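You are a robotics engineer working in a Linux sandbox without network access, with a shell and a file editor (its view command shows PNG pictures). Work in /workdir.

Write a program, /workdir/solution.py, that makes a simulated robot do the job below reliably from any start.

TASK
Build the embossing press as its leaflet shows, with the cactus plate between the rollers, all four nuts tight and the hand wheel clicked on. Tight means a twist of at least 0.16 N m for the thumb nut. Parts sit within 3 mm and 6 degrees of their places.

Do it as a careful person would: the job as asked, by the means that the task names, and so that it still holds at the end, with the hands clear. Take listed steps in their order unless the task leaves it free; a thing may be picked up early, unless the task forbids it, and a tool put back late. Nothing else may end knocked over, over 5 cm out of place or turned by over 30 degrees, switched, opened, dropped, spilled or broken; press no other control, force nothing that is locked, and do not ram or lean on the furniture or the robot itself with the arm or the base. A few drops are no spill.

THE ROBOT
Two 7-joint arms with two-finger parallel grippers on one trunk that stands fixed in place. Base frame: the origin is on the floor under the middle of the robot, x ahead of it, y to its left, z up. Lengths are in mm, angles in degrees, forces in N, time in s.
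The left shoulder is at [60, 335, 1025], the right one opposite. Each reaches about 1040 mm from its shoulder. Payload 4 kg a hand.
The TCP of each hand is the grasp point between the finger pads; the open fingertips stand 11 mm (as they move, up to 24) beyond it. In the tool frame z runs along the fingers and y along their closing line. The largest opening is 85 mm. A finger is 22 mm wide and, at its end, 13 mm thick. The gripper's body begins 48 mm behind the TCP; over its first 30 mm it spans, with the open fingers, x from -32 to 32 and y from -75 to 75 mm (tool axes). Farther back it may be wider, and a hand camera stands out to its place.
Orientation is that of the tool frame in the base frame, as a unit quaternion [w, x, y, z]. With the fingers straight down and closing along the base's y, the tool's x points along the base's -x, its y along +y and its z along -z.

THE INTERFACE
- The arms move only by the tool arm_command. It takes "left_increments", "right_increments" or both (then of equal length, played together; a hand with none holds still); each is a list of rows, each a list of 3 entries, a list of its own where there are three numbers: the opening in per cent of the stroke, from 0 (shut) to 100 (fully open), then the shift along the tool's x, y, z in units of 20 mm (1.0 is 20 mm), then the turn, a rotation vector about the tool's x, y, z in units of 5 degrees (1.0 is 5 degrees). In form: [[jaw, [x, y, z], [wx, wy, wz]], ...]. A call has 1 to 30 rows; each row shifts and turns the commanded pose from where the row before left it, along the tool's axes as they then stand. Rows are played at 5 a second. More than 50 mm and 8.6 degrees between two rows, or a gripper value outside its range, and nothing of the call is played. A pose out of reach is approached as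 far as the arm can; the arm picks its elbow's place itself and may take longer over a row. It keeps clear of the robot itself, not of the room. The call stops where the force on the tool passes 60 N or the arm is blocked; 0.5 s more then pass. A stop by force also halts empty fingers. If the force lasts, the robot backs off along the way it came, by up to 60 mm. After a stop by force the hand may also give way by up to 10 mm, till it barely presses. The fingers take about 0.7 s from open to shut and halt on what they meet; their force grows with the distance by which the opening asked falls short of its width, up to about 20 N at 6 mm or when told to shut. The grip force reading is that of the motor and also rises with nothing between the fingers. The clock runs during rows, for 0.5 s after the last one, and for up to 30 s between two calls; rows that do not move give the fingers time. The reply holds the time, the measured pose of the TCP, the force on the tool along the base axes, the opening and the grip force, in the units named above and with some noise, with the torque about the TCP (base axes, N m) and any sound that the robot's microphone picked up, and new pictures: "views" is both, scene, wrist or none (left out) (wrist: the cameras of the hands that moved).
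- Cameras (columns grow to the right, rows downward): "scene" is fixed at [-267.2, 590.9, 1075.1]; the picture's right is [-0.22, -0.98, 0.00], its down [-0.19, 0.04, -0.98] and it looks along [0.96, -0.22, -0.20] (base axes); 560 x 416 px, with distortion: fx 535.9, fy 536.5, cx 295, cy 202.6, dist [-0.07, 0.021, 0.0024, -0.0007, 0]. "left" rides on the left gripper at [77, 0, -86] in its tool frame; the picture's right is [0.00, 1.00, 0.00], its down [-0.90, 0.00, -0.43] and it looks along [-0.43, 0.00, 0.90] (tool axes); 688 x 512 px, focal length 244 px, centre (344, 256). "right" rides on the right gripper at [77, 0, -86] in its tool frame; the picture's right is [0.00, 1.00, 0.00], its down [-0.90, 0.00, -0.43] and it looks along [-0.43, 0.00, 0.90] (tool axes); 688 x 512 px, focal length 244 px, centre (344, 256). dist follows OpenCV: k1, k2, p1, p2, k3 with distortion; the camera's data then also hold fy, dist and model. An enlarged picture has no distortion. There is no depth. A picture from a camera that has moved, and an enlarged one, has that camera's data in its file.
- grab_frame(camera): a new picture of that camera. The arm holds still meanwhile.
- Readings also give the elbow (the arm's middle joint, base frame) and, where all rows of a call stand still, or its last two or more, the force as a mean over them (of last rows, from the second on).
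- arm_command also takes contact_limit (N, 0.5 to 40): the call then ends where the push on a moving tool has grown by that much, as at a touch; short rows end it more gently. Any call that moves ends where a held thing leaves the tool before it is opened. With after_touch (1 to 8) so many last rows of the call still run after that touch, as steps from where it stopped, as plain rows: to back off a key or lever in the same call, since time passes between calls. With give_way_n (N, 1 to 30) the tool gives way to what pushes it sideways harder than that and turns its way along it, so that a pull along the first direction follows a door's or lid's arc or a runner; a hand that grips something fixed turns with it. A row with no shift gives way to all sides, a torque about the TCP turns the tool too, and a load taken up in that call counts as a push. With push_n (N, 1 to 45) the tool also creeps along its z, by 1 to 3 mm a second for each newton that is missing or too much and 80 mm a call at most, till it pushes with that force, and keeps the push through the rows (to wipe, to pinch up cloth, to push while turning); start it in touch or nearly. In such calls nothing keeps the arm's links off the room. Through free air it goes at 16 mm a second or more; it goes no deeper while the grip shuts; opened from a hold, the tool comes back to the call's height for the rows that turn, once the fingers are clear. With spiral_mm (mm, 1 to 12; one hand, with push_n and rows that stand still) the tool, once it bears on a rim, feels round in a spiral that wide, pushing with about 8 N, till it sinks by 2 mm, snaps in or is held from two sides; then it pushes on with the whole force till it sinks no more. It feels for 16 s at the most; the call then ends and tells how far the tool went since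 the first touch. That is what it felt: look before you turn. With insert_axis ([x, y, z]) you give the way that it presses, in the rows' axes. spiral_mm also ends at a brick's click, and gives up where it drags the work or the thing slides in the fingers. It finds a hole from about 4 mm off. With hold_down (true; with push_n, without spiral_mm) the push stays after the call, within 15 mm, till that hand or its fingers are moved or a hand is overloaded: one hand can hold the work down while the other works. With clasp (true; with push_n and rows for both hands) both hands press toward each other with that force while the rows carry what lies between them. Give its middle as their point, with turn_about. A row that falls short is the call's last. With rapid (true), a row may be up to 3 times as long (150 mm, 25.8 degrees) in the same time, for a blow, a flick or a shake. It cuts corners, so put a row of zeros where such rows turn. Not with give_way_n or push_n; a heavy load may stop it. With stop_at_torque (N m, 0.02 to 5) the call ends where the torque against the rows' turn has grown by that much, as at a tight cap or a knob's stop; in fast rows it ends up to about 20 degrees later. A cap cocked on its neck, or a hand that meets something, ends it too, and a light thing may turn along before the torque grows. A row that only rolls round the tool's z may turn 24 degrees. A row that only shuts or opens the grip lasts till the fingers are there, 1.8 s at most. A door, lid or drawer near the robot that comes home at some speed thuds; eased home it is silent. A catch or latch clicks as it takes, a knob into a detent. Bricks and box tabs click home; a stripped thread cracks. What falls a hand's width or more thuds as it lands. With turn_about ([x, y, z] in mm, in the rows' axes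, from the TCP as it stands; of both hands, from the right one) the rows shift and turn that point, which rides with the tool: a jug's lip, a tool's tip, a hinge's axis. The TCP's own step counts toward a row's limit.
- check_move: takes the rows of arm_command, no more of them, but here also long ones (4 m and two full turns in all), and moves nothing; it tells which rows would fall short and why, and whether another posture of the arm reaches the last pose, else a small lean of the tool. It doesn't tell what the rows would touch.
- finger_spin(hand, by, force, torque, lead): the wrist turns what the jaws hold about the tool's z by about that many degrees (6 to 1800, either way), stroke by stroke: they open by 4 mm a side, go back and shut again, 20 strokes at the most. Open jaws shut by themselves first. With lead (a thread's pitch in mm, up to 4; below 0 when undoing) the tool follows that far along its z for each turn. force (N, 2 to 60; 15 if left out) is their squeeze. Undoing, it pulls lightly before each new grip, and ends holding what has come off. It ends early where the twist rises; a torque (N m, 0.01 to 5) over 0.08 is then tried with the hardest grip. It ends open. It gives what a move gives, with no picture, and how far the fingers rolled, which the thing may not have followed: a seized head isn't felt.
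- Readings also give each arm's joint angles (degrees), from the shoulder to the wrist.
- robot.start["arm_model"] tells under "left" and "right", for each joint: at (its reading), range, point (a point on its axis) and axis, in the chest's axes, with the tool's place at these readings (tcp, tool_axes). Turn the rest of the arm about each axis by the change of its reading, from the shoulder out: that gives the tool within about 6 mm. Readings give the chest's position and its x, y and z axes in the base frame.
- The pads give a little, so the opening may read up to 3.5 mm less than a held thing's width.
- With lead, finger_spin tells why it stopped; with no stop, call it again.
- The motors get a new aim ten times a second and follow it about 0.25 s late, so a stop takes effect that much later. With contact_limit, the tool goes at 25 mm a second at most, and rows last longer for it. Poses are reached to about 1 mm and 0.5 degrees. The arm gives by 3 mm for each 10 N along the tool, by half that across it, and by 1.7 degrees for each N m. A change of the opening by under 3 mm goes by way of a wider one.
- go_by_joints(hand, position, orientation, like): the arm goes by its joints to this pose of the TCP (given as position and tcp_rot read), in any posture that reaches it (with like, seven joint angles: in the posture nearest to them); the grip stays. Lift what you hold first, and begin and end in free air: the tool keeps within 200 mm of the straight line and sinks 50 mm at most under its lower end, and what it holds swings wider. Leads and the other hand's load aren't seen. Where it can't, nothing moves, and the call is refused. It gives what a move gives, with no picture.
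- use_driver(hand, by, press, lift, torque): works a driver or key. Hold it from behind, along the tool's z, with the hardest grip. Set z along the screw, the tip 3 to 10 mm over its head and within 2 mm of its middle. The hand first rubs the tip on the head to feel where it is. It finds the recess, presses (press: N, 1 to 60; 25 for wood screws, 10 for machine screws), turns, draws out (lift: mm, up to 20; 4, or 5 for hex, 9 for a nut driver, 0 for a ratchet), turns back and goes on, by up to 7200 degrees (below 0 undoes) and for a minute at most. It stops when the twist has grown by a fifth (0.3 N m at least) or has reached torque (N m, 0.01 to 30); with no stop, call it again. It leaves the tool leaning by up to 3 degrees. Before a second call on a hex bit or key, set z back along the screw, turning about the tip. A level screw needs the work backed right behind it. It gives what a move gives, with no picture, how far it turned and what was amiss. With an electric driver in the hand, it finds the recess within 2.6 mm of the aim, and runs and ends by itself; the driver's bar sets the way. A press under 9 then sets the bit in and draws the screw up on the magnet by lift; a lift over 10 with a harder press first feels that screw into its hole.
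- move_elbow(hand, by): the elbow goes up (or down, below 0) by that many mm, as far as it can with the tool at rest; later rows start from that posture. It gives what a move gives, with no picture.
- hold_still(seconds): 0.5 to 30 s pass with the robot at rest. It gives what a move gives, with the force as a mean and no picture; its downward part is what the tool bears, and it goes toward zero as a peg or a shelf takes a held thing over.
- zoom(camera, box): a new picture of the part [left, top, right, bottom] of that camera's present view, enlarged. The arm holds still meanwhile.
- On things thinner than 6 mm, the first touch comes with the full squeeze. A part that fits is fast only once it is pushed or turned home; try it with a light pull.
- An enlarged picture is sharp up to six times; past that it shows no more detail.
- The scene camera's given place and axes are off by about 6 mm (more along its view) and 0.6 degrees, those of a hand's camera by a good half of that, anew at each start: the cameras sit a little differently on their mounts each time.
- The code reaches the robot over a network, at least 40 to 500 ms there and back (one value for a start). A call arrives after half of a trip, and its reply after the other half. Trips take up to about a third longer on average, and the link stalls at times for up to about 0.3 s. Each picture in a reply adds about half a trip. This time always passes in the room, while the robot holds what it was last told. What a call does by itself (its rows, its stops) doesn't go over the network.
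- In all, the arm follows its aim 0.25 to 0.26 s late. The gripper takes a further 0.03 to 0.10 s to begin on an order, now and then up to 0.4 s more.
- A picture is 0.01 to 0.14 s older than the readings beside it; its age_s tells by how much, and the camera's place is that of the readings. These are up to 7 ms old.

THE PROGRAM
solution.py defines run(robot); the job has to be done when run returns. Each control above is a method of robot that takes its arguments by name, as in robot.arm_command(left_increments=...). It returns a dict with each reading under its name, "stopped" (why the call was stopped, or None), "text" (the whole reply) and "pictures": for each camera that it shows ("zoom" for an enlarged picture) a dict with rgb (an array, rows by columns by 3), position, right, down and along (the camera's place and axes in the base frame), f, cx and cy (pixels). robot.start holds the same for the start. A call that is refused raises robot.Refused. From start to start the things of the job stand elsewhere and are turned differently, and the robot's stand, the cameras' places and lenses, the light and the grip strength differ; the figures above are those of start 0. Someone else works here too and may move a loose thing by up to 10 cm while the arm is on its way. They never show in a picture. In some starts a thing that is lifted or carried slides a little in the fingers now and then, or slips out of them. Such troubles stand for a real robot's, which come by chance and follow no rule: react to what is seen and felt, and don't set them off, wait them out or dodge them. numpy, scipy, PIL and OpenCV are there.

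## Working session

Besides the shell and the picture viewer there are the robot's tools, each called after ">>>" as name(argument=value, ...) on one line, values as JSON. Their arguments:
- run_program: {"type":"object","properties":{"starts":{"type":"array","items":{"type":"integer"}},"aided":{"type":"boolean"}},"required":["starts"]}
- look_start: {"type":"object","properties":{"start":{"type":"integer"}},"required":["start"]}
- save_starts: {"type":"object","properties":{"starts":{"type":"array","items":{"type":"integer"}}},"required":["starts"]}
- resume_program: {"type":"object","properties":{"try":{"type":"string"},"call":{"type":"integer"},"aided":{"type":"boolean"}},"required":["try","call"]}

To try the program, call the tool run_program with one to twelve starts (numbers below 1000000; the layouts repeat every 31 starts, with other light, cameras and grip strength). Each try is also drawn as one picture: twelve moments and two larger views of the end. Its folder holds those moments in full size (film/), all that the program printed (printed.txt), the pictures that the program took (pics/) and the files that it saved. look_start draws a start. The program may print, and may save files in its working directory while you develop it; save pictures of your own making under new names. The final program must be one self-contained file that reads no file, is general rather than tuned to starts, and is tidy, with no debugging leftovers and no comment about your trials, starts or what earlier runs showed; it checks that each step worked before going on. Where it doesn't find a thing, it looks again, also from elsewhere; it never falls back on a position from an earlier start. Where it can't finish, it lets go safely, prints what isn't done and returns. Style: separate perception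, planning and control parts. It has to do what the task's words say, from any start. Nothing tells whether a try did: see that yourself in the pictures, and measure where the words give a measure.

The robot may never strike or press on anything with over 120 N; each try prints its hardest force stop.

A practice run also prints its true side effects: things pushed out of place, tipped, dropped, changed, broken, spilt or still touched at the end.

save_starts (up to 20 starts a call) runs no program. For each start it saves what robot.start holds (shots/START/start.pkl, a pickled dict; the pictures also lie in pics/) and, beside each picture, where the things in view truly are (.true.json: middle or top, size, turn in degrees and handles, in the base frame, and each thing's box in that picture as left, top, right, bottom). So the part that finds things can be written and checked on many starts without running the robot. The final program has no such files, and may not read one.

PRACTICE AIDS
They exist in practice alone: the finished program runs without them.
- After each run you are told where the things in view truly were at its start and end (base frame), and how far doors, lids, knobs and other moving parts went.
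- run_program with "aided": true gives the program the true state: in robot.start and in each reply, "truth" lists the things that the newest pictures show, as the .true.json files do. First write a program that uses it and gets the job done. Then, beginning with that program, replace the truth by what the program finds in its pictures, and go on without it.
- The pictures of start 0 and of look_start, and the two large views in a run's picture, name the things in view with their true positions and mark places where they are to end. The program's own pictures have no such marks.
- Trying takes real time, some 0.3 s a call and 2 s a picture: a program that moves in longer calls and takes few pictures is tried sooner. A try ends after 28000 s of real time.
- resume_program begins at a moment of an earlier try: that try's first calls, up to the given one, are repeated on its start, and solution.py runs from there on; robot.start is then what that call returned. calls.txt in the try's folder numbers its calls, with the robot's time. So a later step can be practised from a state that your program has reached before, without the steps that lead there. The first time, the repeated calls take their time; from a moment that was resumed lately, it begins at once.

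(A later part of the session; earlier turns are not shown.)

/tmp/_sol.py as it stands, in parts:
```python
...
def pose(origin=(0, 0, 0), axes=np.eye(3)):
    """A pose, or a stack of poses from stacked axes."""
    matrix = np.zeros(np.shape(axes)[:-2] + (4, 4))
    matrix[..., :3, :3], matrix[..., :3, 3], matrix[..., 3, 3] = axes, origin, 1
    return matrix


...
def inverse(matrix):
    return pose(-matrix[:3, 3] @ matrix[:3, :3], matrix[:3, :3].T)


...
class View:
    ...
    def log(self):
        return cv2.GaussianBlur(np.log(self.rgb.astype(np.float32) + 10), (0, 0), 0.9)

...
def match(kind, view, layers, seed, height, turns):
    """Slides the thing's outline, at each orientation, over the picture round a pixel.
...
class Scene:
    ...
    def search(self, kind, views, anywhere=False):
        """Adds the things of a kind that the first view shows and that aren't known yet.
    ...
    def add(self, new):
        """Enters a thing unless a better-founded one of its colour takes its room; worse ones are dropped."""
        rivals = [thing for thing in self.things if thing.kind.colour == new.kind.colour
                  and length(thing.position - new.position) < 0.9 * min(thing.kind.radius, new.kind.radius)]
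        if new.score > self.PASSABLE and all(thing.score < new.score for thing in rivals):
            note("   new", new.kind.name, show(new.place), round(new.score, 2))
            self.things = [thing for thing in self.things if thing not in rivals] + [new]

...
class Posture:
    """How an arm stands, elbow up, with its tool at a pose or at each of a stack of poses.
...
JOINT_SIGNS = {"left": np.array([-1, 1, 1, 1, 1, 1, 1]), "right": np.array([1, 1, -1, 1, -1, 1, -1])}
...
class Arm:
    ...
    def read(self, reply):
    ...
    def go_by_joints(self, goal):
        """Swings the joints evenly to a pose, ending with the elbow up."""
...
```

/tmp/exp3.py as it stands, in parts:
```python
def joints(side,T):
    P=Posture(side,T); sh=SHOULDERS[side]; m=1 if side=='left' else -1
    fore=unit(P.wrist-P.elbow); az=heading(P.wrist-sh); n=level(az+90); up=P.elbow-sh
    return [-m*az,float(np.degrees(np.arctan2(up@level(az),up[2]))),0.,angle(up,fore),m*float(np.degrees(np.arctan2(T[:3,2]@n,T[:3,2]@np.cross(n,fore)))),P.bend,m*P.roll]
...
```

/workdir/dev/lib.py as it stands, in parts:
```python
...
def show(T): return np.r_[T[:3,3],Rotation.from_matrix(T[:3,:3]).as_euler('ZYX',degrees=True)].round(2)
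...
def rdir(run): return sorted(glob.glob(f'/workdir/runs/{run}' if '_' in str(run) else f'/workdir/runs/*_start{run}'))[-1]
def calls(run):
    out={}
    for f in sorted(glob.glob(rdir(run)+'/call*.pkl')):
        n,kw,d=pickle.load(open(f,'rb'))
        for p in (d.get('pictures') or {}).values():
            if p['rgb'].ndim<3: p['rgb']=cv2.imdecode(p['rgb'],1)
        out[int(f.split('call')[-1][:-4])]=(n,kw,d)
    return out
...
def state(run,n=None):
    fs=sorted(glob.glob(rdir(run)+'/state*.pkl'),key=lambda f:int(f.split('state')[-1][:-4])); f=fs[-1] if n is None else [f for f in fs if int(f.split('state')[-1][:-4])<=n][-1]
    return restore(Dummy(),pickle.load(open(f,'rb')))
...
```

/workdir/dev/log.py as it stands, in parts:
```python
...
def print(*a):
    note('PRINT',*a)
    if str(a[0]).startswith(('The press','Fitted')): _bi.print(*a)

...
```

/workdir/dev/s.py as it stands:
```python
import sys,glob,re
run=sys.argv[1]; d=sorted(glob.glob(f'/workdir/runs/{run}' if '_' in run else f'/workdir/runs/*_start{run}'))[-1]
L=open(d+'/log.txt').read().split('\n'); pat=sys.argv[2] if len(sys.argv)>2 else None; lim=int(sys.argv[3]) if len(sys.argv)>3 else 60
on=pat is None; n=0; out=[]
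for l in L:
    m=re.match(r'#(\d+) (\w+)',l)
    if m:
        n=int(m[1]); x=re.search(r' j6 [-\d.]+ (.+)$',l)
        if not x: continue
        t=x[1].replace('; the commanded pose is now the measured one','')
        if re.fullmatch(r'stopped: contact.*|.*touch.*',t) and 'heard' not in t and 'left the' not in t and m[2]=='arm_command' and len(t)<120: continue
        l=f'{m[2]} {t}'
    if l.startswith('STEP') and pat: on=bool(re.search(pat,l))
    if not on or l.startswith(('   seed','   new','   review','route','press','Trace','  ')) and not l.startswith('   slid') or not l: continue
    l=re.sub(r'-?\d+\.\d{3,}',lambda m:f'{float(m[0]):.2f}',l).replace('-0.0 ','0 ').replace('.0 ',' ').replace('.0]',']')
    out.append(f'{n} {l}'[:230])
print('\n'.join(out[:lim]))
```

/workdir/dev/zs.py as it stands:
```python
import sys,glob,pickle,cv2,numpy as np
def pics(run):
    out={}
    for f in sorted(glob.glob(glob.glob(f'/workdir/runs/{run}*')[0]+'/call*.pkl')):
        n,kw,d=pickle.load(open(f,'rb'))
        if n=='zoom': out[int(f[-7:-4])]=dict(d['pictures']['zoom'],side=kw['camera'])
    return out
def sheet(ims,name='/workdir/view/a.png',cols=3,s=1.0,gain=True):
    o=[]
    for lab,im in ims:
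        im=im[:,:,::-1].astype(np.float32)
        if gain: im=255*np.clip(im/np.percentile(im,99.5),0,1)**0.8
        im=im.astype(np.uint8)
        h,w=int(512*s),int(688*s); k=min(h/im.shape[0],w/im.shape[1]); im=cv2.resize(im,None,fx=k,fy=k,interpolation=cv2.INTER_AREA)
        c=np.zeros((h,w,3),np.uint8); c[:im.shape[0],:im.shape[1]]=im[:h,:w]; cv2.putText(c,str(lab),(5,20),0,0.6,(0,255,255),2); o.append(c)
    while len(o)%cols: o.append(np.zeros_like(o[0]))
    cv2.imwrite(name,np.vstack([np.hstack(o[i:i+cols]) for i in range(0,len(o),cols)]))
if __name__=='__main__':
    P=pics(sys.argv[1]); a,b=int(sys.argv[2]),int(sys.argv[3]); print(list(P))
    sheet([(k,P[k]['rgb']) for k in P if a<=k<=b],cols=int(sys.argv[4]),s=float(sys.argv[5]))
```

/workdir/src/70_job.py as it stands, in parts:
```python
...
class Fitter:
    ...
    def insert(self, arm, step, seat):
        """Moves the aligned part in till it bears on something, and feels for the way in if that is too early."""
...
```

```bash
cd /workdir; export OMP_NUM_THREADS=1 OPENBLAS_NUM_THREADS=1; sed -n 1,39p dev/lib.py; cat > dev/refused.py <<'E'
import sys; sys.path.insert(0,'/workdir/dev')
from lib import *
import re
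def P(s):
    v=list(map(float,s.split())); return pose(v[:3],Rotation.from_euler('ZYX',v[3:],degrees=True).as_matrix())
for r in sys.argv[1:]:
    b=state(r); A={a.side:a for a in b.arms}; C=calls(r); seen=set(); last=None; route=[]
    for l in open(rdir(r)+'/log.txt'):
        if l.startswith('route'): route=[P(s) for s in re.findall(r'\[(.*?)\]',l)]
        m=re.match(r'#(\d+) (\w+)',l)
        if m:
            d=C[int(m[1])][2]
            if 'left_position' in d: last=d
            if m[2]=='go_by_joints' and route: route.pop(0)
        if l.startswith('refused'):
            key=str(route[0][:3,3].round(-1))+str(np.round(last['left_position'],-1))+str(np.round(last['right_position'],-1))
            if key in seen: continue
            seen.add(key); print(r,l.strip(),show(route[0]).round())
            for s,a in A.items():
                p=Posture(a.shoulder,route[0]); print('   ',s,'now',np.round(JOINT_SIGNS[s]*last[s+'_joint angles']),np.round(last[s+'_position']),'to',p.joints.round(),round(float(p.spare)),(inverse(a.base)@route[0])[:3,3].round())
E
python3 dev/refused.py 021_start94 021_start98 021_start100 021_start104 2>&1 | head -90; grep -c "^refused" runs/0*/log.txt | grep -v ":0"
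```

```text
import glob,sys,pickle,json,os,time
_src=''.join(open(f).read() for f in sorted(glob.glob('/workdir/src/*.py')))
open('/tmp/_sol.py','w').write(_src)
exec(compile(_src,'/tmp/_sol.py','exec'))
sys.path.insert(0,'/workdir/dev')
from zs import sheet
np.set_printoptions(precision=2,suppress=True,linewidth=170)
def qpose(d,s):
    q=d[s+'_tcp_rot']; return pose(d[s+'_position'],Rotation.from_quat([*q[1:],q[0]]).as_matrix())
def given(p): return pose(p['position'],Rotation.from_matrix(np.array([p[k] for k in ('right','down','along')]).T).as_matrix())
def bright(rgb):
    im=rgb.astype(np.float32); return np.ascontiguousarray((255*np.clip(im/np.percentile(im,99.5),0,1)**.8).astype(np.uint8))
def draw(view,items,im=None,hand=False,col=(255,0,255),r=12):
    im=bright(view.rgb) if im is None else im
    for shape,place in items:
        P,_=shape.edges(apply(inverse(place),view.eye))
        for u in view.project(apply(place,P)):
            if abs(u).max()<3000: cv2.circle(im,tuple(np.round(u*16).astype(int).tolist()),r,col,-1,cv2.LINE_AA,4)
    if hand:
        c,_=cv2.findContours((view.clear<.5).astype(np.uint8),cv2.RETR_LIST,cv2.CHAIN_APPROX_NONE); cv2.drawContours(im,c,-1,(0,255,0),1)
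    return im
def show(T): return np.r_[T[:3,3],Rotation.from_matrix(T[:3,:3]).as_euler('ZYX',degrees=True)].round(2)
def truth(s):
    th={}
    for c in ['scene','left','right']:
        for t in json.load(open(f'/workdir/shots/{s%31}/pics/000_{c}.true.json'))['things']:
            th[(t['name'],tuple(t.get('centre',t.get('top',[]))))]=t
    return th
def note(*a): pass
def rdir(run): return sorted(glob.glob(f'/workdir/runs/{run}' if '_' in str(run) else f'/workdir/runs/*_start{run}'))[-1]
def calls(run):
    out={}
    for f in sorted(glob.glob(rdir(run)+'/call*.pkl')):
        n,kw,d=pickle.load(open(f,'rb'))
        for p in (d.get('pictures') or {}).values():
            if p['rgb'].ndim<3: p['rgb']=cv2.imdecode(p['rgb'],1)
        out[int(f.split('call')[-1][:-4])]=(n,kw,d)
    return out
def old_views(run,F,mounts={}):
021_start94 refused it found no way there; nothing moved [221. -80. 132.  60. -23. 180.]
    right now [ 6.  0.  3. 99. -0. 81. -1.] [ 366. -281. 1085.] to [ 11.  28.   0. 112. -36.  27.  72.] 7 [ 555. -320.  873.]
    left now [-12.  53.  -1.  60.   3.  44.  -5.] [788. 176. 872.] to [-57.  69.   0.  24.  10.  66. -28.] 1 [ 554. -320.  873.]
021_start94 refused it found no way there; nothing moved [221. -80. 132.  60. -23. 180.]
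    right now [ 6.  0.  3. 99. -0. 81. -1.] [ 366. -281. 1085.] to [ 11.  28.   0. 112. -36.  27.  72.] 7 [ 555. -320.  873.]
    left now [-20.  32.   1. 103.   8.  23. -18.] [595. 161. 872.] to [-57.  69.   0.  24.  10.  66. -28.] 1 [ 554. -320.  873.]
021_start98 refused it found no way there; nothing moved [ 292. -108.   50.   62.  -52.  180.]
    right now [-43.   0.   2.  99.  -0.  81.  -1.] [ 297. -534. 1086.] to [-15. 142.   0. 180. -94. 137. -51.] -115 [ 166. -580.  790.]
    left now [29.  0. 11. 99.  0. 81.  1.] [ 298.  535. 1085.] to [-87.  75.   0.  44.  51.  14. -59.] -6 [ 167. -581.  790.]
021_start98 refused it found no way there; nothing moved [ 292. -107.   50.   62.  -53. -180.]
    right now [-44.   1.   3.  99.  -0.  81.  -1.] [ 297. -535. 1086.] to [-16. 143.   0. 180. -92. 138. -49.] -115 [ 167. -580.  790.]
    left now [29.  0. 11. 99.  0. 81.  1.] [ 298.  535. 1085.] to [-87.  75.   0.  44.  52.  15. -60.] -5 [ 168. -581.  790.]
021_start98 refused it found no way there; nothing moved [ 292. -108.   51.   62.  -52.  180.]
    right now [-37.   0.  -4.  99.  -0.  81.  -1.] [ 298. -534. 1085.] to [-15. 141.   0. 180. -95. 137. -52.] -116 [ 166. -580.  791.]
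    left now [29.  0. 12. 99.  0. 81.  1.] [ 298.  535. 1085.] to [-87.  75.   0.  44.  51.  14. -59.] -6 [ 167. -581.  791.]
021_start98 refused it found no way there; nothing moved [ 293. -108.   50.   62.  -52.  180.]
    right now [-44.   0.   3.  99.  -0.  80.  -1.] [ 297. -534. 1084.] to [-16. 142.   0. 180. -93. 138. -51.] -115 [ 166. -580.  790.]
    left now [29.  0. 12. 99.  0. 81.  1.] [ 298.  535. 1085.] to [-87.  75.   0.  43.  50.  15. -58.] -5 [ 167. -581.  790.]
021_start98 refused it found no way there; nothing moved [ 292. -108.   51.   62.  -52.  180.]
    right now [-34.   0.  -7.  99.   0.  81.  -1.] [ 298. -536. 1084.] to [-14. 141.   0. 180. -96. 137. -53.] -115 [ 167. -580.  791.]
    left now [29.  0. 12. 99.  0. 81.  1.] [ 298.  535. 1085.] to [-87.  75.   0.  44.  51.  14. -58.] -6 [ 168. -581.  791.]
021_start98 refused it found no way there; nothing moved [ 293. -107.   50.   62.  -52.  180.]
    right now [-42.   0.   2.  99.  -0.  80.  -1.] [ 297. -534. 1086.] to [-17. 142.   0. 180. -92. 139. -51.] -116 [ 166. -581.  790.]
    left now [29.  0. 12. 99.  0. 81.  1.] [ 298.  535. 1085.] to [-87.  76.   0.  43.  50.  15. -58.] -5 [ 167. -582.  790.]
021_start100 refused it found no way there; nothing moved [ -11.   40.  160.  180.   23. -180.]
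    right now [ 6. 36. -1. 89. 28. 50. 94.] [ 595. -169.  900.] to [ 27.  64.   0.  31. -20.  96. -63.] 6 [ 675. -139.  900.]
    left now [31.  0. 10. 99.  0. 81.  1.] [ 298.  534. 1086.] to [ -30.   70.    0.   16.  -20.   82. -119.] -3 [ 675. -139.  900.]
021_start100 refused it found no way there; nothing moved [-124. -106.   57.   59.  -60. -180.]
    right now [ 46.  58.   1.  66. -30.  72. -51.] [544. -25. 799.] to [ 62.  60.   0.  94. -74.  64. 151.] 12 [528. -26. 797.]
    left now [31.  0. 10. 99.  0. 81.  1.] [ 298.  534. 1086.] to [-44.  55.   0. 128. 166.  63. 179.] -41 [528. -26. 797.]
021_start100 refused it found no way there; nothing moved [-124. -106.   57.   59.  -60. -180.]
    right now [ 46.  57.   1.  65. -29.  74. -53.] [543. -26. 822.] to [ 62.  60.   0.  94. -74.  64. 151.] 12 [528. -26. 797.]
    left now [31.  0. 10. 99.  0. 81.  1.] [ 298.  534. 1086.] to [-44.  55.   0. 128. 166.  63. 179.] -41 [528. -26. 797.]
021_start100 refused it found no way there; nothing moved [-124. -106.   82.   59.  -60. -180.]
    right now [ 46.  57.   1.  65. -29.  74. -53.] [543. -26. 822.] to [ 62.  57.   0.  95. -73.  65. 149.] 14 [528. -26. 822.]
    left now [31.  0. 10. 99.  0. 81.  1.] [ 298.  534. 1086.] to [ -44.   51.    0.  129.  166.   60. -180.] -41 [528. -26. 822.]
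021_start104 refused it found no way there; nothing moved [143. -87.  57. -31.  37. 180.]
    left now [   2.   22.    2.  103.  -43.   28. -115.] [647. 264. 988.] to [-26.  71.   0.  42.  28.  93.  45.] 18 [630. 215. 797.]
    right now [ 43.  -1.  -4. 100.  -0.  80.  -1.] [ 298. -136. 1086.] to [31. 78.  0. 25. 38. 70. 95.] 2 [630. 215. 797.]
021_start104 refused it found no way there; nothing moved [143. -87.  82. -31.  37. 180.]
    left now [   2.   22.    2.  103.  -43.   28. -115.] [647. 264. 988.] to [-26.  69.   0.  42.  28.  95.  46.] 16 [630. 215. 822.]
    right now [ 43.  -1.  -4. 100.  -0.  80.  -1.] [ 298. -136. 1086.] to [31. 76.  0. 25. 38. 71. 97.] 1 [630. 215. 822.]
runs/021_start100/log.txt:42
runs/021_start104/log.txt:40
runs/021_start94/log.txt:37
runs/021_start98/log.txt:39
```

```bash
cd /workdir; cat > dev/drops.py <<'E'
import sys,re,glob
for d in sorted(glob.glob(f'/workdir/runs/{sys.argv[1]}_*')):
    L=open(d+'/log.txt').read().split('\n'); start=0
    for i,l in enumerate(L):
        if l.startswith('STEP'): step=l
        if l.startswith(('TRANSFER','STAGING')): start=i
        if l.startswith('PRINT') and re.search("left the hand|come up|stopped on its|didn't close|met something|sit in|go in|come down",l):
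            print('==',d[-12:],step,'|',l[6:])
            for k in L[start:i]:
                if k.startswith('#'):
                    m=re.match(r'(#\d+ \w+) .*?t=(\S+).*?(\[\d.*?\]) F(\[.*?\]).* gap (\S+) j7 \S+ j6 \S+ ?(.*)',k)
                    if m and k in L[i-7:i]: print('  ',m[1],m[2],m[3],m[4],m[5],m[6][:60])
                elif k.startswith(('TRANSFER','STAGING','in hand')): print('  ',re.sub(r'-?\d+\.\d{3,}',lambda m:f'{float(m[0]):.2f}',k).replace('-0.0 ','0 ').replace('.0 ',' ').replace('.0]',']')[:170])
E
python3 dev/drops.py 021
```

```text
== 021_start100 STEP lower back block 34 | lower back block: the right arm was stopped on its way
   TRANSFER right [-11.8 0 28.6 180 22.5 180] [20.1 -95.4 44.6 -16.9 22.4 180] [-11.8 40 54.6 180 22.5 180] [ 0.  0. 30.] 28 35 51.78
   in hand [-1 0.1 0 0.1 0.1 0.1] 0.91 74
   #33 go_by_joints 105.5 [539.5, -169.2, 900.7] [-1.0, 0.0, 0.0] 18.7 
   #34 go_by_joints 106.9 [595.4, -169.2, 899.6] [-0.4, 0.5, -1.4] 18.7 
   #35 go_by_joints 112.1 [566.4, -44.4, 894.3] [-0.4, 1.8, 0.7] 0.1 heard: thud | stopped (right hand): the held thing left the 
== 021_start100 STEP steel roller 88 | steel roller: the steel roller has left the hand
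   TRANSFER right [0 0 -20.6 90 0 0] [-178.6 -14 41.6 88.3 -0.2 -180] [0 0 57.1 90 0 180] [ 0.  0. 30.] 42 35 5.43
   #93 go_by_joints 218.6 [619.7, 28.1, 823.1] [0.2, 0.2, -0.9] 85.0 
   #95 arm_command 220.2 [621.2, 28.9, 815.0] [-0.3, 0.0, 0.1] 42.4 
   #96 arm_command 222.7 [621.2, 28.1, 780.2] [-0.4, 0.1, -0.4] 42.4 
   #97 arm_command 224.2 [621.6, 28.3, 780.7] [-0.1, 0.3, 0.1] 25.8 
   #98 arm_command 225.8 [620.9, 29.4, 811.7] [-0.5, 0.6, -1.1] 0.2 
== 021_start100 STEP upper back block 143 | the right arm was stopped on its way
   STAGING bearing block right [0 18.6 10.7 -90 -60 180] [-124.7 -91 28.1 -158.7 30.1 179.8] [-124.3 -106.1 26.7 60 -60 180] 44 71.17
   in hand [0 -0.1 0 0.3 0.2 0.1] 0.91 66
   #144 go_by_joints 352.4 [488.8, -254.9, 1012.0] [-0.7, -2.3, 2.6] 0.0 heard: thud | stopped (right hand): the held thing left the 
== 021_start101 STEP back cap bar 242 | back cap bar: the fingers met something on their way to the cap bar
   TRANSFER right [-26.2 0 -23.2 0 15 0] [-378.9 197.8 28.2 95.6 -14.9 179.9] [26.2 40 103.2 180 -15 180] [ 0.  0. 30.] 25 32 55.99
   #250 go_by_joints 544.4 [812.3, -348.0, 809.5] [-1.4, -1.0, 2.0] 85.1 
   #252 arm_command 546.1 [813.8, -350.6, 799.9] [-0.1, -0.5, 0.1] 24.6 
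   #253 arm_command 548.8 [819.8, -353.6, 776.6] [0.7, -0.7, 0.5] 24.6 stopped in row 9 (right hand): the force on the tool changed
== /021_start93 STEP back cap bar 264 | back cap bar: the cap bar has left the hand
   TRANSFER left [28 0 -24.1 0 0 0] [-243.4 41.4 29.2 24 -0.1 179.9] [28 40 104.1 0 0 180] [ 0.  0. 30.] 32 32 24.45
   #269 go_by_joints 518.8 [411.2, 543.6, 811.2] [0.2, 0.5, 0.2] 85.1 
   #271 arm_command 520.3 [412.2, 543.4, 802.5] [-0.8, 0.3, 0.6] 31.8 
   #272 arm_command 522.8 [412.6, 543.9, 768.6] [0.5, 0.4, -0.3] 31.8 
   #273 arm_command 524.0 [412.5, 543.9, 768.8] [-0.5, 0.2, 0.8] 16.1 
   #274 arm_command 525.6 [411.2, 543.7, 799.5] [-1.0, 0.0, -0.2] 0.1 
== /021_start95 STEP right feed table 218 | right feed table: the feed table has left the hand
   TRANSFER right [0 0 -18.7 0 0 0] [209.7 -60.8 21.6 119.9 0.3 -179.9] [58 0 64.7 180 0 180] [ 0.  0. 30.] 70 70 5.01
   #225 go_by_joints 507.9 [574.6, -310.2, 803.3] [0.3, -0.9, 0.4] 84.9 
   #227 arm_command 509.7 [573.2, -310.5, 795.4] [-0.1, -0.3, 0.3] 70.4 
   #228 arm_command 512.3 [573.0, -309.6, 760.8] [-0.1, -0.7, 0.9] 70.4 
   #229 arm_command 513.8 [573.0, -309.6, 761.2] [0.8, 0.1, -1.2] 54.0 
   #230 arm_command 515.6 [573.0, -309.4, 792.4] [-0.4, -0.2, 0.2] 42.6 
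== /021_start95 STEP thumb nut 4 533 | thumb nut 4: the thumb nut has left the hand
   TRANSFER right [0 0 22.7 90 0 180] [-113.5 -87.4 29.5 119.9 0 179.9] [29 -40 114.7 105 0 -180] [ 0.  0. 30.] 40 40 1.31
   #540 go_by_joints 1693.9 [546.3, 13.5, 811.4] [-0.3, 0.0, 1.0] 85.4 
   #542 arm_command 1695.7 [545.1, 13.6, 804.6] [-0.5, 0.4, 0.8] 40.2 
   #543 arm_command 1698.3 [544.5, 13.5, 768.8] [0.8, 0.7, 0.2] 40.2 
   #544 arm_command 1699.8 [544.6, 13.5, 769.2] [-0.3, -1.1, 0.0] 24.1 
   #545 arm_command 1701.6 [547.2, 12.1, 799.4] [-0.5, 0.0, 0.1] 11.8 
== /021_start95 STEP hand wheel 582 | hand wheel: the right arm was stopped on its way
   TRANSFER right [0 -2.2 -16.4 90 7.5 0] [322.6 28.6 46.9 64.3 -7.4 164.9] [0 -72.9 52.9 90 -7.5 180] [ 0.  0. 30.] 71 71 19.62
   #590 arm_command 1970.1 [662.8, -421.7, 787.5] [0.8, -0.1, -0.3] 71.3 
   #591 arm_command 1971.7 [664.8, -420.6, 788.2] [1.1, -0.2, -0.1] 53.5 
   #592 arm_command 1973.7 [664.6, -421.8, 818.1] [0.2, 1.3, -0.7] 53.5 
   in hand [0.4 1 -0.5 -0.1 0 0.5] 0.82 89
   #594 go_by_joints 1982.2 [623.5, -335.1, 837.8] [-0.6, -0.4, -0.5] 0.0 stopped (right hand): the held thing left the tool; the comm
== /021_start95 STEP hand wheel 631 | hand wheel: the hand wheel didn't come up
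   STAGING hand wheel right [0 14.5 0 -90 90 0] [152.1 -73 21.7 103.8 0 -180] [158 -69 21.6 105 0 -180] 71 0.35
   #636 go_by_joints 2058.2 [561.3, -253.2, 803.2] [-0.2, 0.2, -0.7] 85.1 
   #638 arm_command 2060.0 [563.4, -254.2, 795.9] [0.8, -0.2, -0.7] 70.9 
   #639 arm_command 2062.6 [562.1, -251.2, 762.9] [-0.4, 0.7, -0.1] 70.9 
   #640 arm_command 2064.2 [562.0, -251.4, 762.9] [-0.3, 0.6, -0.3] 54.0 
   #641 arm_command 2066.4 [560.8, -252.3, 793.8] [-1.2, -0.3, 0.8] 0.0 stopped in row 5 (right hand): the held thing left the tool;
== /021_start95 STEP hand wheel 641 | hand wheel: the hand wheel didn't come up
   STAGING hand wheel right [0 14.5 0 -90 90 0] [150.5 -72.9 22 105 0 179.9] [158 -72 21.6 105 0 -180] 71 0.40
   #656 go_by_joints 2104.7 [561.3, -251.3, 805.0] [0.2, -0.1, 0.1] 85.4 
   #658 arm_command 2106.6 [561.7, -250.0, 796.5] [-0.9, 0.4, 0.1] 71.0 
   #659 arm_command 2109.2 [563.1, -249.5, 761.3] [-0.5, -0.1, 0.5] 71.0 
   #660 arm_command 2110.7 [563.0, -249.5, 761.4] [-0.8, -0.2, -0.1] 53.3 
   #661 arm_command 2113.3 [562.5, -249.6, 792.8] [0.5, 0.1, -0.2] 0.0 stopped in row 5 (right hand): the held thing left the tool;
== /021_start95 STEP hand wheel 756 | hand wheel: the right arm was stopped on its way
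   STAGING hand wheel right [0 14.5 0 -90 90 0] [158.3 -69.6 22 91.6 0.2 -180] [158 -69 21.6 105 0 -180] 71 0.49
   #765 arm_command 2306.8 [565.3, -257.6, 762.1] [0.0, 0.1, 0.2] 54.6 
   #766 arm_command 2308.5 [564.4, -258.1, 793.0] [0.9, 0.7, 0.3] 52.1 
   in hand [-0.2 -8 -3.5 0.2 0.1 -26] 0.47 72
   #768 go_by_joints 2310.6 [564.3, -258.2, 792.5] [0.7, 0.5, 0.8] 0.0 stopped (right hand): the held thing left the tool; the comm
== /021_start95 STEP hand wheel 768 | hand wheel: the hand wheel didn't come up
   STAGING hand wheel right [0 14.5 0 -90 90 0] [157.5 -70.6 21.7 105 0.1 -180] [158 -69 21.6 105 0 -180] 71 0.43
   #783 go_by_joints 2349.3 [564.1, -257.0, 804.9] [0.4, 1.3, 0.7] 85.1 
   #785 arm_command 2351.2 [565.2, -257.9, 795.7] [0.3, 0.2, 0.2] 71.1 
   #786 arm_command 2353.8 [565.1, -258.2, 762.3] [0.3, -0.1, -0.9] 71.1 
   #787 arm_command 2355.3 [565.2, -258.2, 762.7] [0.7, 0.6, -0.1] 53.2 
   #788 arm_command 2357.8 [565.2, -258.2, 792.3] [0.0, 0.0, -0.6] 0.0 stopped in row 5 (right hand): the held thing left the tool;
== /021_start96 STEP back cap bar 265 | back cap bar: the left arm was stopped on its way
   STAGING cap bar left [-31 0 -22.9 0 7.5 0] [-375.2 184.5 27.9 99.9 -7.6 -179.8] [140.1 -84.5 27.9 30 -7.5 180] 44 45.88
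   #278 arm_command 499.0 [455.5, 702.7, 798.8] [0.1, 0.1, 0.3] 16.1 
   in hand [3.4 -0.7 0.5 -0.7 -0.1 -0.1] 0.83 70
   #280 go_by_joints 501.1 [455.8, 703.5, 884.6] [-0.2, -0.8, -0.3] 16.1 
   #281 go_by_joints 503.6 [378.8, 462.4, 884.8] [0.1, 0.0, -0.5] 0.0 heard: thud
   #282 go_by_joints 504.6 [379.7, 462.6, 884.3] [-0.9, 0.5, -0.7] 0.0 stopped (left hand): the held thing left the tool; the comma
== /021_start97 STEP right feed table 159 | right feed table: the fingers didn't close on the feed table
   TRANSFER left [0 0 -20.7 0 0 0] [135.7 26.3 28.2 87.4 0 -169.3] [58 0 66.7 0 0 180] [ 0.  0. 30.] 70 70 20.24
   #165 go_by_joints 369.9 [604.1, 328.3, 808.2] [0.1, 0.1, -0.5] 85.0 
   #167 arm_command 372.0 [604.3, 329.4, 801.8] [0.0, 0.3, -0.3] 70.3 
   #168 arm_command 374.7 [600.0, 334.5, 767.4] [-0.2, -0.2, -0.6] 70.3 
   #169 arm_command 376.8 [601.8, 329.3, 771.5] [0.7, -0.2, 0.2] 0.1 stops so far: 1, the hardest at 60 N | stopped in row 2 (lef
   #170 arm_command 378.7 [603.3, 330.2, 771.5] [-0.7, -0.7, -0.2] 70.1 stops so far: 1, the hardest at 60 N
== /021_start97 STEP left feed table 214 | left feed table: the fingers didn't close on the feed table
   TRANSFER left [24 0 -20.7 0 0 0] [115.6 52.2 30.3 93.9 0.4 -165.1] [-82 0 66.7 180 0 180] [24.  0. 30.] 70 70 32.25
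   #219 go_by_joints 494.2 [612.1, 360.7, 812.7] [1.4, 0.6, 0.1] 85.3 stops so far: 1, the hardest at 60 N
   #221 arm_command 496.4 [610.1, 361.6, 804.1] [0.6, 0.4, 1.0] 70.3 stops so far: 1, the hardest at 60 N
   #222 arm_command 499.1 [604.3, 368.1, 770.6] [0.6, -0.3, -0.6] 70.3 stops so far: 1, the hardest at 60 N
   #223 arm_command 501.2 [607.2, 367.2, 776.3] [1.8, -0.3, 8.2] 0.2 stops so far: 1, the hardest at 60 N
   #224 arm_command 503.5 [607.4, 367.4, 776.2] [-0.3, 0.2, 0.4] 70.4 stops so far: 1, the hardest at 60 N
== /021_start97 STEP cactus plate 254 | cactus plate: the left arm was stopped on its way
   TRANSFER left [-58 0 19.1 180 0 180] [67 109.1 38 -3.6 0.2 -179.8] [-58 0 71.6 180 0 180] [ 0.  0. 30.] 68 68 46.40
   #262 arm_command 593.8 [608.3, 442.4, 778.2] [-0.6, 0.1, 0.6] 68.2 stops so far: 1, the hardest at 60 N
   #263 arm_command 595.5 [608.5, 442.5, 777.5] [-0.4, 0.5, 0.3] 51.8 stops so far: 1, the hardest at 60 N
   #264 arm_command 597.6 [609.7, 442.4, 808.5] [1.2, -0.2, -0.3] 51.8 stops so far: 1, the hardest at 60 N
   in hand [0.1 0.1 0.3 -0.4 0.1 -0.3] 0.83 62
   #266 go_by_joints 601.0 [608.5, 443.4, 894.0] [0.8, 0.8, 0.8] 0.1 stops so far: 1, the hardest at 60 N | stopped (left hand): 
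== /021_start97 STEP thumb nut 2 456 | thumb nut 2: the thumb nut has left the hand
   TRANSFER left [0 0 22.7 90 0 180] [-253.2 168.5 29.7 89.6 0 180] [29 40 114.7 60 0 180] [ 0.  0. 30.] 40 40 0.94
   #469 go_by_joints 1421.7 [427.2, 711.7, 811.2] [-1.0, 0.4, -1.3] 84.8 stops so far: 1, the hardest at 60 N
   #471 arm_command 1424.3 [427.8, 710.9, 802.8] [-0.5, -0.6, 1.2] 39.4 stops so far: 1, the hardest at 60 N
   #472 arm_command 1427.0 [427.8, 710.5, 768.4] [-0.6, -1.1, 0.0] 39.4 stops so far: 1, the hardest at 60 N
   #473 arm_command 1428.7 [427.8, 710.6, 768.8] [0.5, -0.3, 0.0] 24.2 stops so far: 1, the hardest at 60 N
   #474 arm_command 1430.7 [426.3, 711.1, 799.6] [0.4, -0.2, 0.3] 0.0 stops so far: 1, the hardest at 60 N
== /021_start99 STEP front cap bar 336 | front cap bar: the left arm was stopped on its way
   STAGING cap bar left [-45.1 0 -22.3 180 -37.5 0] [317.6 58.7 27.4 -105.9 37.5 -180] [191 -96.1 27.3 -90 37.5 -180] 44 86.76
   #344 arm_command 766.1 [819.7, 229.0, 767.7] [-0.3, 0.3, 0.9] 43.5 
   #345 arm_command 767.8 [819.7, 229.1, 767.9] [0.2, 0.0, 1.2] 16.1 
   #346 arm_command 769.6 [821.0, 230.7, 795.7] [-0.4, -0.6, -0.3] 16.1 
   in hand [0.3 0.1 0.4 0.2 -0.4 0.1] 0.89 34
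   #348 go_by_joints 772.8 [671.7, 206.1, 792.1] [0.3, -1.3, -0.4] 0.0 stopped (left hand): the held thing left the tool; the comma
== /021_start99 STEP front cap bar 348 | front cap bar: the left arm was stopped on its way
   TRANSFER left [-26.2 0 -23.2 0 15 0] [308 30.1 28.3 87.4 -14.9 179.8] [-26.2 -40 103.2 0 -15 180] [ 0.  0. 30.] 32 32 41.82
   #361 arm_command 798.5 [794.8, 216.0, 769.3] [-0.3, -0.3, -0.1] 16.2 
   #362 arm_command 800.4 [794.6, 215.5, 797.9] [-0.3, 0.8, -0.3] 13.3 
   in hand [-4.8 -0.8 23.2 0.6 -10.8 -0.4] 0.74 65
   #364 go_by_joints 802.6 [794.6, 215.5, 797.4] [-0.7, -0.6, 0.4] 0.0 stopped (left hand): the held thing left the tool; the comma
```

```bash
cd /workdir; cat > dev/grips.py <<'E'
import sys,re,glob,numpy as np
rows=[]
for d in sorted(sum([glob.glob(f'/workdir/runs/{a}_*') for a in sys.argv[2:]],[])):
    L=open(d+'/log.txt').read().split('\n'); cur=None
    for i,l in enumerate(L):
        if l.startswith('STEP'): step=l[5:]; cur=None
        if l.startswith(('TRANSFER','STAGING')):
            name=step if l[0]=='T' else l[8:].split(' left')[0].split(' right')[0]
            g=[list(map(float,s.split())) for s in re.findall(r'\[(.*?)\]',l)]
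            cur=dict(run=d.split('start')[1],name=name,g=g[0],hands=[],out='',fz=[],f0=[],gaps=[],k=l[0]); rows.append(cur)
        if cur:
            if l.startswith('in hand'): v=list(map(float,re.search(r'\[(.*?)\]',l)[1].split())); cur['hands'].append(v)
            if l.startswith('PRINT'): cur['out']=l.split(':')[-1]
            m=re.match(r'#\d+ go_by_joints.*F\[(.*?)\].* gap (\S+)',l)
            if m: cur['fz' if float(m[2])<82 else 'f0'].append(float(m[1].split(',')[2]))
            m=re.match(r'#\d+ (go_by_joints|arm_command).* gap (\S+)',l)
            if m: cur['gaps'].append(float(m[2]))
W={}
for r in rows:
    if not r['out']: W.setdefault(re.sub(r'(lower|upper|front|back|left|right|bearing|\d) ?','',re.sub(r' \d+$','',r['name'])).strip(),[]).extend(r['fz'])
    if re.search(sys.argv[1],r['name']): print(r['run'],r['k'],r['name'][:18],r['g'][:3],r['g'][4],[(round(np.linalg.norm(h[:3]),1),round(np.linalg.norm(h[3:]),1)) for h in r['hands']].__repr__().replace('np.float64',''),r['out'])
print({k:(round(np.mean(v),2),len(v)) for k,v in W.items() if v})
E
python3 dev/grips.py "cap bar|plate" 021
```

```text
101 T cactus plate 193 [58.0, 0.0, 19.1] 0.0 [((0.8), (0.5)), ((0.5), (0.1)), ((0.9), (0.2))] 
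101 T back cap bar 242 [-26.2, 0.0, -23.2] 15.0 []  the fingers met something on their way to the cap bar
101 T back cap bar 262 [-26.2, 0.0, -23.2] 15.0 [((1.6), (0.2)), ((0.1), (0.1)), ((0.2), (0.1))] 
102 T cactus plate 218 [-58.0, 0.0, 19.1] 0.0 [((0.6), (0.4)), ((0.1), (0.1)), ((0.7), (0.1))] 
103 T cactus plate 196 [58.0, 0.0, 19.1] 0.0 [((0.9), (0.6)), ((0.1), (0.1)), ((0.8), (0.1))] 
103 T back cap bar 240 [28.0, 0.0, -24.1] 0.0 []  the cap bar is no longer where it was
103 T back cap bar 246 [-28.0, 0.0, -24.1] 0.0 [((1.3), (0.7)), ((0.1), (0.3)), ((0.2), (0.1))] 
103 T front cap bar 276 [28.0, 0.0, -24.1] 0.0 [((1.3), (0.4)), ((0.1), (0.2)), ((0.4), (0.1))] 
104 T cactus plate 180 [-58.0, 0.0, 19.1] 0.0 [((0.3), (0.6)), ((0.2), (0.1)), ((0.8), (0.0))] 
104 T back cap bar 224 [-20.0, 0.0, -24.1] 0.0 [((1.1), (0.7)), ((0.2), (0.1)), ((0.2), (0.1))] 
104 S cap bar [-7.1, 0.0, -22.3] -37.5 [((0.5), (1.1))]  the left arm can't go on
93 T cactus plate 219 [58.0, 0.0, 19.1] 0.0 [((0.3), (0.3)), ((0.1), (0.0)), ((0.4), (0.0))] 
93 T back cap bar 264 [28.0, 0.0, -24.1] 0.0 []  the cap bar has left the hand
93 T back cap bar 274 [28.0, 0.0, -24.1] 0.0 [((0.6), (0.2)), ((0.2), (0.1)), ((0.3), (0.1))] 
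93 T front cap bar 300 [28.0, 0.0, -24.1] 0.0 [((1.4), (0.1)), ((0.1), (0.0)), ((0.0), (0.0))] 
94 S cap bar [0.0, 0.0, -23.1] 0.0 [((1.2), (0.4)), ((0.0), (0.1))] 
95 S cap bar [0.0, 0.0, -24.1] 0.0 [((0.8), (0.5)), ((0.1), (0.2))] 
95 T cactus plate 283 [58.0, 0.0, 19.1] 0.0 [((0.6), (0.2)), ((0.6), (0.2)), ((1.0), (0.2))] 
95 T back cap bar 328 [28.0, 0.0, -24.1] 0.0 [((0.4), (0.2)), ((0.2), (0.1)), ((0.2), (0.1))] 
95 T front cap bar 349 [-28.0, 0.0, -24.1] 0.0 [((1.1), (0.6)), ((0.2), (0.3)), ((0.2), (0.0))] 
96 T cactus plate 219 [58.0, 0.0, 19.1] 0.0 [((0.6), (0.2)), ((0.1), (0.2)), ((0.6), (0.1))] 
96 S cap bar [-31.0, 0.0, -22.9] 7.5 [((3.5), (0.7))]  the left arm was stopped on its way
96 T back cap bar 282 [20.0, 0.0, -26.1] 0.0 [((1.1), (0.4)), ((0.1), (0.1)), ((0.1), (0.1))] 
96 T front cap bar 306 [28.0, 0.0, -24.1] 0.0 [((0.5), (0.3)), ((0.2), (0.1)), ((0.0), (0.1))] 
97 T cactus plate 254 [-58.0, 0.0, 19.1] 0.0 [((0.3), (0.5))]  the left arm was stopped on its way
97 T cactus plate 266 [-58.0, 0.0, 19.1] 0.0 [((0.6), (0.5)), ((0.5), (0.2)), ((0.3), (0.1))] 
97 T back cap bar 332 [-31.3, 0.0, -24.9] -7.5 [((0.5), (0.5)), ((0.1), (0.1)), ((0.1), (0.0))] 
97 S cap bar [-15.4, 0.0, -19.5] 52.5 [((2.4), (1.0)), ((0.3), (0.1))] 
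97 T front cap bar 387 [28.0, 0.0, -24.1] 0.0 [((0.6), (0.9)), ((0.2), (0.1)), ((0.2), (0.2))] 
98 T cactus plate 221 [58.0, 0.0, 19.1] 0.0 [((0.3), (0.4)), ((0.5), (0.1)), ((0.8), (0.1))] 
98 S cap bar [-45.4, 0.0, -19.5] 52.5 []  the left arm finds no clear way
98 T back cap bar 270 [28.0, 0.0, -24.1] 0.0 [((0.7), (0.4)), ((0.1), (0.1)), ((0.2), (0.0))] 
98 S cap bar [-46.2, 0.0, -20.1] 52.5 []  the left arm finds no clear way
98 S cap bar [-46.2, 0.0, -20.1] 52.5 []  the left arm finds no clear way
98 S cap bar [-45.4, 0.0, -19.5] 52.5 []  the left arm finds no clear way
98 S cap bar [-46.2, 0.0, -20.1] 52.5 []  the left arm finds no clear way
98 S cap bar [-46.2, 0.0, -20.1] 52.5 []  the left arm finds no clear way
98 S cap bar [-45.4, 0.0, -19.5] 52.5 []  the left arm finds no clear way
98 S cap bar [-45.4, 0.0, -19.5] 52.5 []  the left arm finds no clear way
98 S cap bar [-46.2, 0.0, -20.1] 52.5 []  the left arm finds no clear way
98 S cap bar [-45.4, 0.0, -19.5] 52.5 []  the left arm finds no clear way
98 S cap bar [-46.2, 0.0, -20.1] 52.5 []  the left arm finds no clear way
98 S cap bar [-46.2, 0.0, -20.1] 52.5 []  the left arm finds no clear way
98 S cap bar [-45.4, 0.0, -19.5] 52.5 []  hand wheel
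99 T cactus plate 249 [58.0, 0.0, 19.1] 0.0 [((0.3), (0.2)), ((0.4), (0.1)), ((0.4), (0.2))] 
99 S cap bar [-13.5, 0.0, -23.4] 30.0 [((1.1), (0.3)), ((0.2), (0.1))] 
99 T back cap bar 315 [28.0, 0.0, -24.1] 0.0 [((0.6), (0.3)), ((0.0), (0.0)), ((0.4), (0.1))] 
99 S cap bar [-45.1, 0.0, -22.3] -37.5 [((0.5), (0.5))]  the left arm was stopped on its way
99 T front cap bar 348 [-26.2, 0.0, -23.2] 15.0 [((23.7), (10.8))]  the left arm was stopped on its way
99 T front cap bar 364 [-26.2, 0.0, -23.2] 15.0 [((0.7), (0.1)), ((0.1), (0.1)), ((0.4), (0.1))] 
{'block': (np.float64(-0.88), 139), 'steel roller': (np.float64(-2.82), 24), 'feed table': (np.float64(-0.33), 84), 'cactus plate': (np.float64(-0.55), 30), 'black roller': (np.float64(-2.48), 18), 'cap bar': (np.float64(-0.28), 41), 'thumb nut': (np.float64(-0.33), 70), 'hand wheel': (np.float64(-0.27), 7)}
```

```bash
cd /workdir; for s in "97 thumb nut 4" "103 thumb nut 4" "102 black" "101 front cap" "95 thumb nut 1" "99 thumb nut 2" "101 back cap"; do set -- $s; r=$1; shift; echo "=== $r"; python3 dev/s.py 021_start$r "$*" 5; done; grep "STEP cactus" -A60 runs/021_start99/log.txt | grep -v "^#\|^   \|^route" | head -20 | cut -c1-150
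```

```text
=== 97
600 STEP thumb nut 4 600
601 go_by_joints stops so far: 1, the hardest at 60 N
602 go_by_joints stops so far: 1, the hardest at 60 N
604 go_by_joints stops so far: 1, the hardest at 60 N
605 inspected [-45.3 -21 12.3 178.7 -5.9 7.2] 0.75
=== 103
381 STEP thumb nut 4 381
386 inspected [-24.6 -39.7 12.2 -12.3 -90 -174.7] 0.71
386 PRINT thumb nut 4: the thumb nut can't be taken hold of
386 STEP thumb nut 4 386
392 inspected [-24.6 -39.7 12.2 -12.3 -90 -174.7] 0.71
=== 102
242 STEP black roller 242
246 inspected [-278.7 -49.1 20.8 -175.8 -15 -0.1] 0.79
246 PRINT black roller: the black roller can't be taken hold of
246 STEP black roller 246
250 inspected [-277.9 -47.9 20.7 -175.6 -15 -0.2] 0.81
=== 101
288 STEP front cap bar 288
293 inspected [327.2 34.6 4.9 -101.7 0 0.2] 0.94
293 PRINT front cap bar: the cap bar can't be taken hold of
293 STEP front cap bar 293
298 inspected [327.5 34.5 4.9 -101.7 -0.3 -0] 0.94
=== 95
370 STEP thumb nut 1 370
376 inspected [17.3 -20 10.4 89.8 0 86.9] 0.65
376 PRINT thumb nut 1: the thumb nut can't be taken hold of
376 STEP thumb nut 1 376
382 inspected [-198.9 58.2 6.8 179.1 -0.1 0.1] 0.85
=== 99
414 STEP thumb nut 2 414
420 inspected [12.4 -29.4 12.2 90.1 0 89.9] 0.65
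420 PRINT thumb nut 2: the thumb nut can't be taken hold of
420 STEP thumb nut 2 420
425 inspected [-320.1 104.4 6.8 179.7 0.1 -0] 0.81
=== 101
238 STEP back cap bar 238
242 inspected [327.7 34.4 4.9 -101.6 -0.1 0.1] 0.95
242 PRINT back cap bar: the cap bar can't be taken hold of
242 STEP back cap bar 242
249 inspected [-381.4 223.9 4.9 -84.5 -0.1 0.1] 0.95
STEP cactus plate 249
plate balance 0.5648320150133893 4400.972
inspected [-0.3 114.4 19.1 -0.1 0.2 -0.0] 0.9574636030973855
TRANSFER left [58.0 0.0 19.1 0.0 0.0 180.0] [57.8 114.4 38.0 -0.1 0.2 180.0] [58.0 0.0 71.6 0.0 0.0 180.0] [ 0.  0. 30.] 68 68 54.07896132577297
hover [-1.0 114.7 19.3 -0.0 0.2 0.0] 0.9701400922261948 132 (0.7277549185293103, 0.019116538187568505)
in hand [0.2 -0.2 0.1 0.1 -0.1 0.1] 0.8074384757263928 68
in hand [0.2 0.0 0.3 0.0 -0.1 -0.0] 0.826889169494446 68
press [-1.4 0.1 -0.4 0.5 0.0 0.0] 0.7110349781018518 23
inserted 1.3875585819336749 [-1.5 -1.3 -1.1 -0.7 -0.2 0.2] [-0.5   0.21  1.2 ]
in hand [-0.1 -0.1 -0.4 0.1 0.1 -0.1] 0.8626508388656805 70
to go 0.951171880960203
press [-1.0 1.0 0.2 -0.1 -0.0 -0.0] 0.7278352520700728 133
SEAT cactus plate [-0.6 0.7 0.5 0.7 -0.0 -0.5] 0.910704568116146 132
STEP black roller 273
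```

```bash
cd /workdir; for s in 93 96 99; do grep "SEAT cactus" runs/021_start$s/log.txt | cut -c1-80; echo; done; python3 dev/s.py 021_start99 "black roller|back cap" 60 | grep -v "hover\|inspected"; cat dev/why.py
```

```text
SEAT cactus plate [-0.0 -0.8 -1.2 0.2 -0.5 0.0] 0.9390922011057615 98
SEAT cactus plate [-0.9 -0.9 0.1 0.3 -0.1 -0.2] 0.9726864523286048 126
SEAT cactus plate [-0.7 1.3 2.2 -0.4 1.0 -3.0] 0.8870744722660718 115
SEAT cactus plate [-0.8 1.1 1.3 0.6 -0.6 -3.1] 0.8878880065253602 113

SEAT cactus plate [0.6 0.1 -0.7 -0.5 -0.4 -1.5] 0.9306034637283152 121
SEAT cactus plate [-1.9 0.3 0.4 -0.5 -0.2 -0.4] 0.9704617988639537 126
SEAT cactus plate [-1.8 -0.0 0.1 -0.1 -0.8 0.5] 0.9422044470032772 102
SEAT cactus plate [-1.3 2.1 1.8 -0.2 -0.6 -3.6] 0.8826754088483902 97

SEAT cactus plate [-0.6 0.7 0.5 0.7 -0.0 -0.5] 0.910704568116146 132
SEAT cactus plate [-1.1 -2.9 1.0 1.3 0.1 -0.1] 0.9592309715509776 126
SEAT cactus plate [-0.8 0.7 3.4 -0.2 1.9 -4.2] 0.8268721250619466 115
SEAT cactus plate [-1.0 -0.5 2.0 2.0 -0.9 -3.5] 0.8428433257626338 111

273 STEP black roller 273
278 TRANSFER left [0 0 -19.6 -90 0 0] [-220.2 -7.7 40.4 96.1 -0.2 180] [0 0 88.1 90 0 180] [ 0.  0. 30.] 42 42 2.01
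285    slid [0 1.4 -0.5 0.2 0 -1.4] 0.80 75 firm 0.80 74
285 in hand [0 1.3 -0.6 0.2 0 -0.9] 0.80 74
288    slid [-0.1 0 0.1 0.2 0 -0] 0.81 75 firm 0.80 75
288 in hand [-0.1 0 0.1 0.1 0 -0] 0.80 75
290 inserted 1.33 [0.4 -0.7 -1.3 0.2 -0.6 0.1] [-0.56 -0.29  3.2 ]
291 in hand [0.3 -0.3 -0.2 0 0 0.2] 0.85 49
291 to go 1.58
295 SEAT black roller [0.3 0.1 0.4 -0.1 0 -1] 0.85 83
295 STEP back cap bar 295
300 STAGING cap bar left [-13.5 0 -23.4 0 30 0] [-271.5 283.8 28.5 22.5 -30.1 -179.8] [221 -70.5 28.4 90 -30 180] 44 73.05
307 in hand [-0.9 -0.1 0.7 0.2 -0.2 -0] 0.91 58
311 in hand [-0.1 0.1 -0.2 0 -0.1 0] 0.91 57
312 arm_command stopped in row 12 (left hand): the force on the tool changed by as much as was asked; the commanded pose now lies on the row's line, as far along as the tool got
315 STEP back cap bar 315
319 TRANSFER left [28 0 -24.1 0 0 0] [222.8 -28.4 29.1 89.9 -0.1 -179.9] [28 40 104.1 0 0 180] [ 0.  0. 30.] 32 32 24.69
326 in hand [-0.6 0.1 -0.1 -0.1 -0.3 0] 0.91 53
329 in hand [0 0 0 0 0 -0] 0.89 57
331 inserted 0.79 [-0.8 1.1 -0.7 -0.1 -0.2 0.1] [-0.85 -0.29  2.2 ]
332 in hand [0.2 0.3 -0.2 -0.1 0 0] 0.81 37
332 to go 1.04
336 SEAT back cap bar [0.4 -0.1 0.6 0.2 -1.1 2.3] 0.92 111
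import sys; sys.path.insert(0,'/workdir/dev')
from lib import *
import collections
def why(b,th,n=3,width=None):
    sc=b.scene; ob=b.planner.obstacles([th]); lift=lift_for(th,Obstacles(sc.solid_clouds([th]))); print(th.kind.name,show(th.place),'lift',lift)
    named=[('frame',FRAME.cloud),('wood',np.vstack([sc.cells[sc.wood]+h*Z for h in (3,11)]))]+[(t.kind.name,t.cloud) for t in sc.everything() if t is not th]
    for a in b.arms:
        t=time.time(); s=Stances(a,th.kind,th.place,ob,lift); u=s.usable(True); ok=np.isfinite(s.least)
        print(' ',a.side,{float(w):(int((ok&(s.grips.widths==w)).sum()),int((u&(s.grips.widths==w)).sum())) for w in set(s.grips.widths)},round(time.time()-t,1))
        for w in set(s.grips.widths):
            for g in np.argsort(s.least+s.grips.costs+1e9*(s.grips.widths!=w))[:n]:
                if ok[g] and s.grips.widths[g]==w:
                    tool=s.places[s.costs[g].argmin()]@s.grips.tools[g]; o=min(w+9,FULL_GAP)
                    c={k:round(c,1) for k,pts in named+[('wall',np.zeros((0,3)))] if (c:=Obstacles([pts]).clearance(tool,hand_boxes(o),3))<1}
                    print('   ',w,show(tool).round(),round(s.least[g]+s.grips.costs[g]),round(s.room(tool,w,o,5),1),'wall' if 'wall' in c else c)
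def pick(b,x,y): return min(b.scene.things,key=lambda t:length(t.position[:2]-(x,y)))
if __name__=='__main__':
    for a in sys.argv[1:]:
        r,x,y=a.split(','); b=state(r); why(b,pick(b,float(x),float(y)),2)
```

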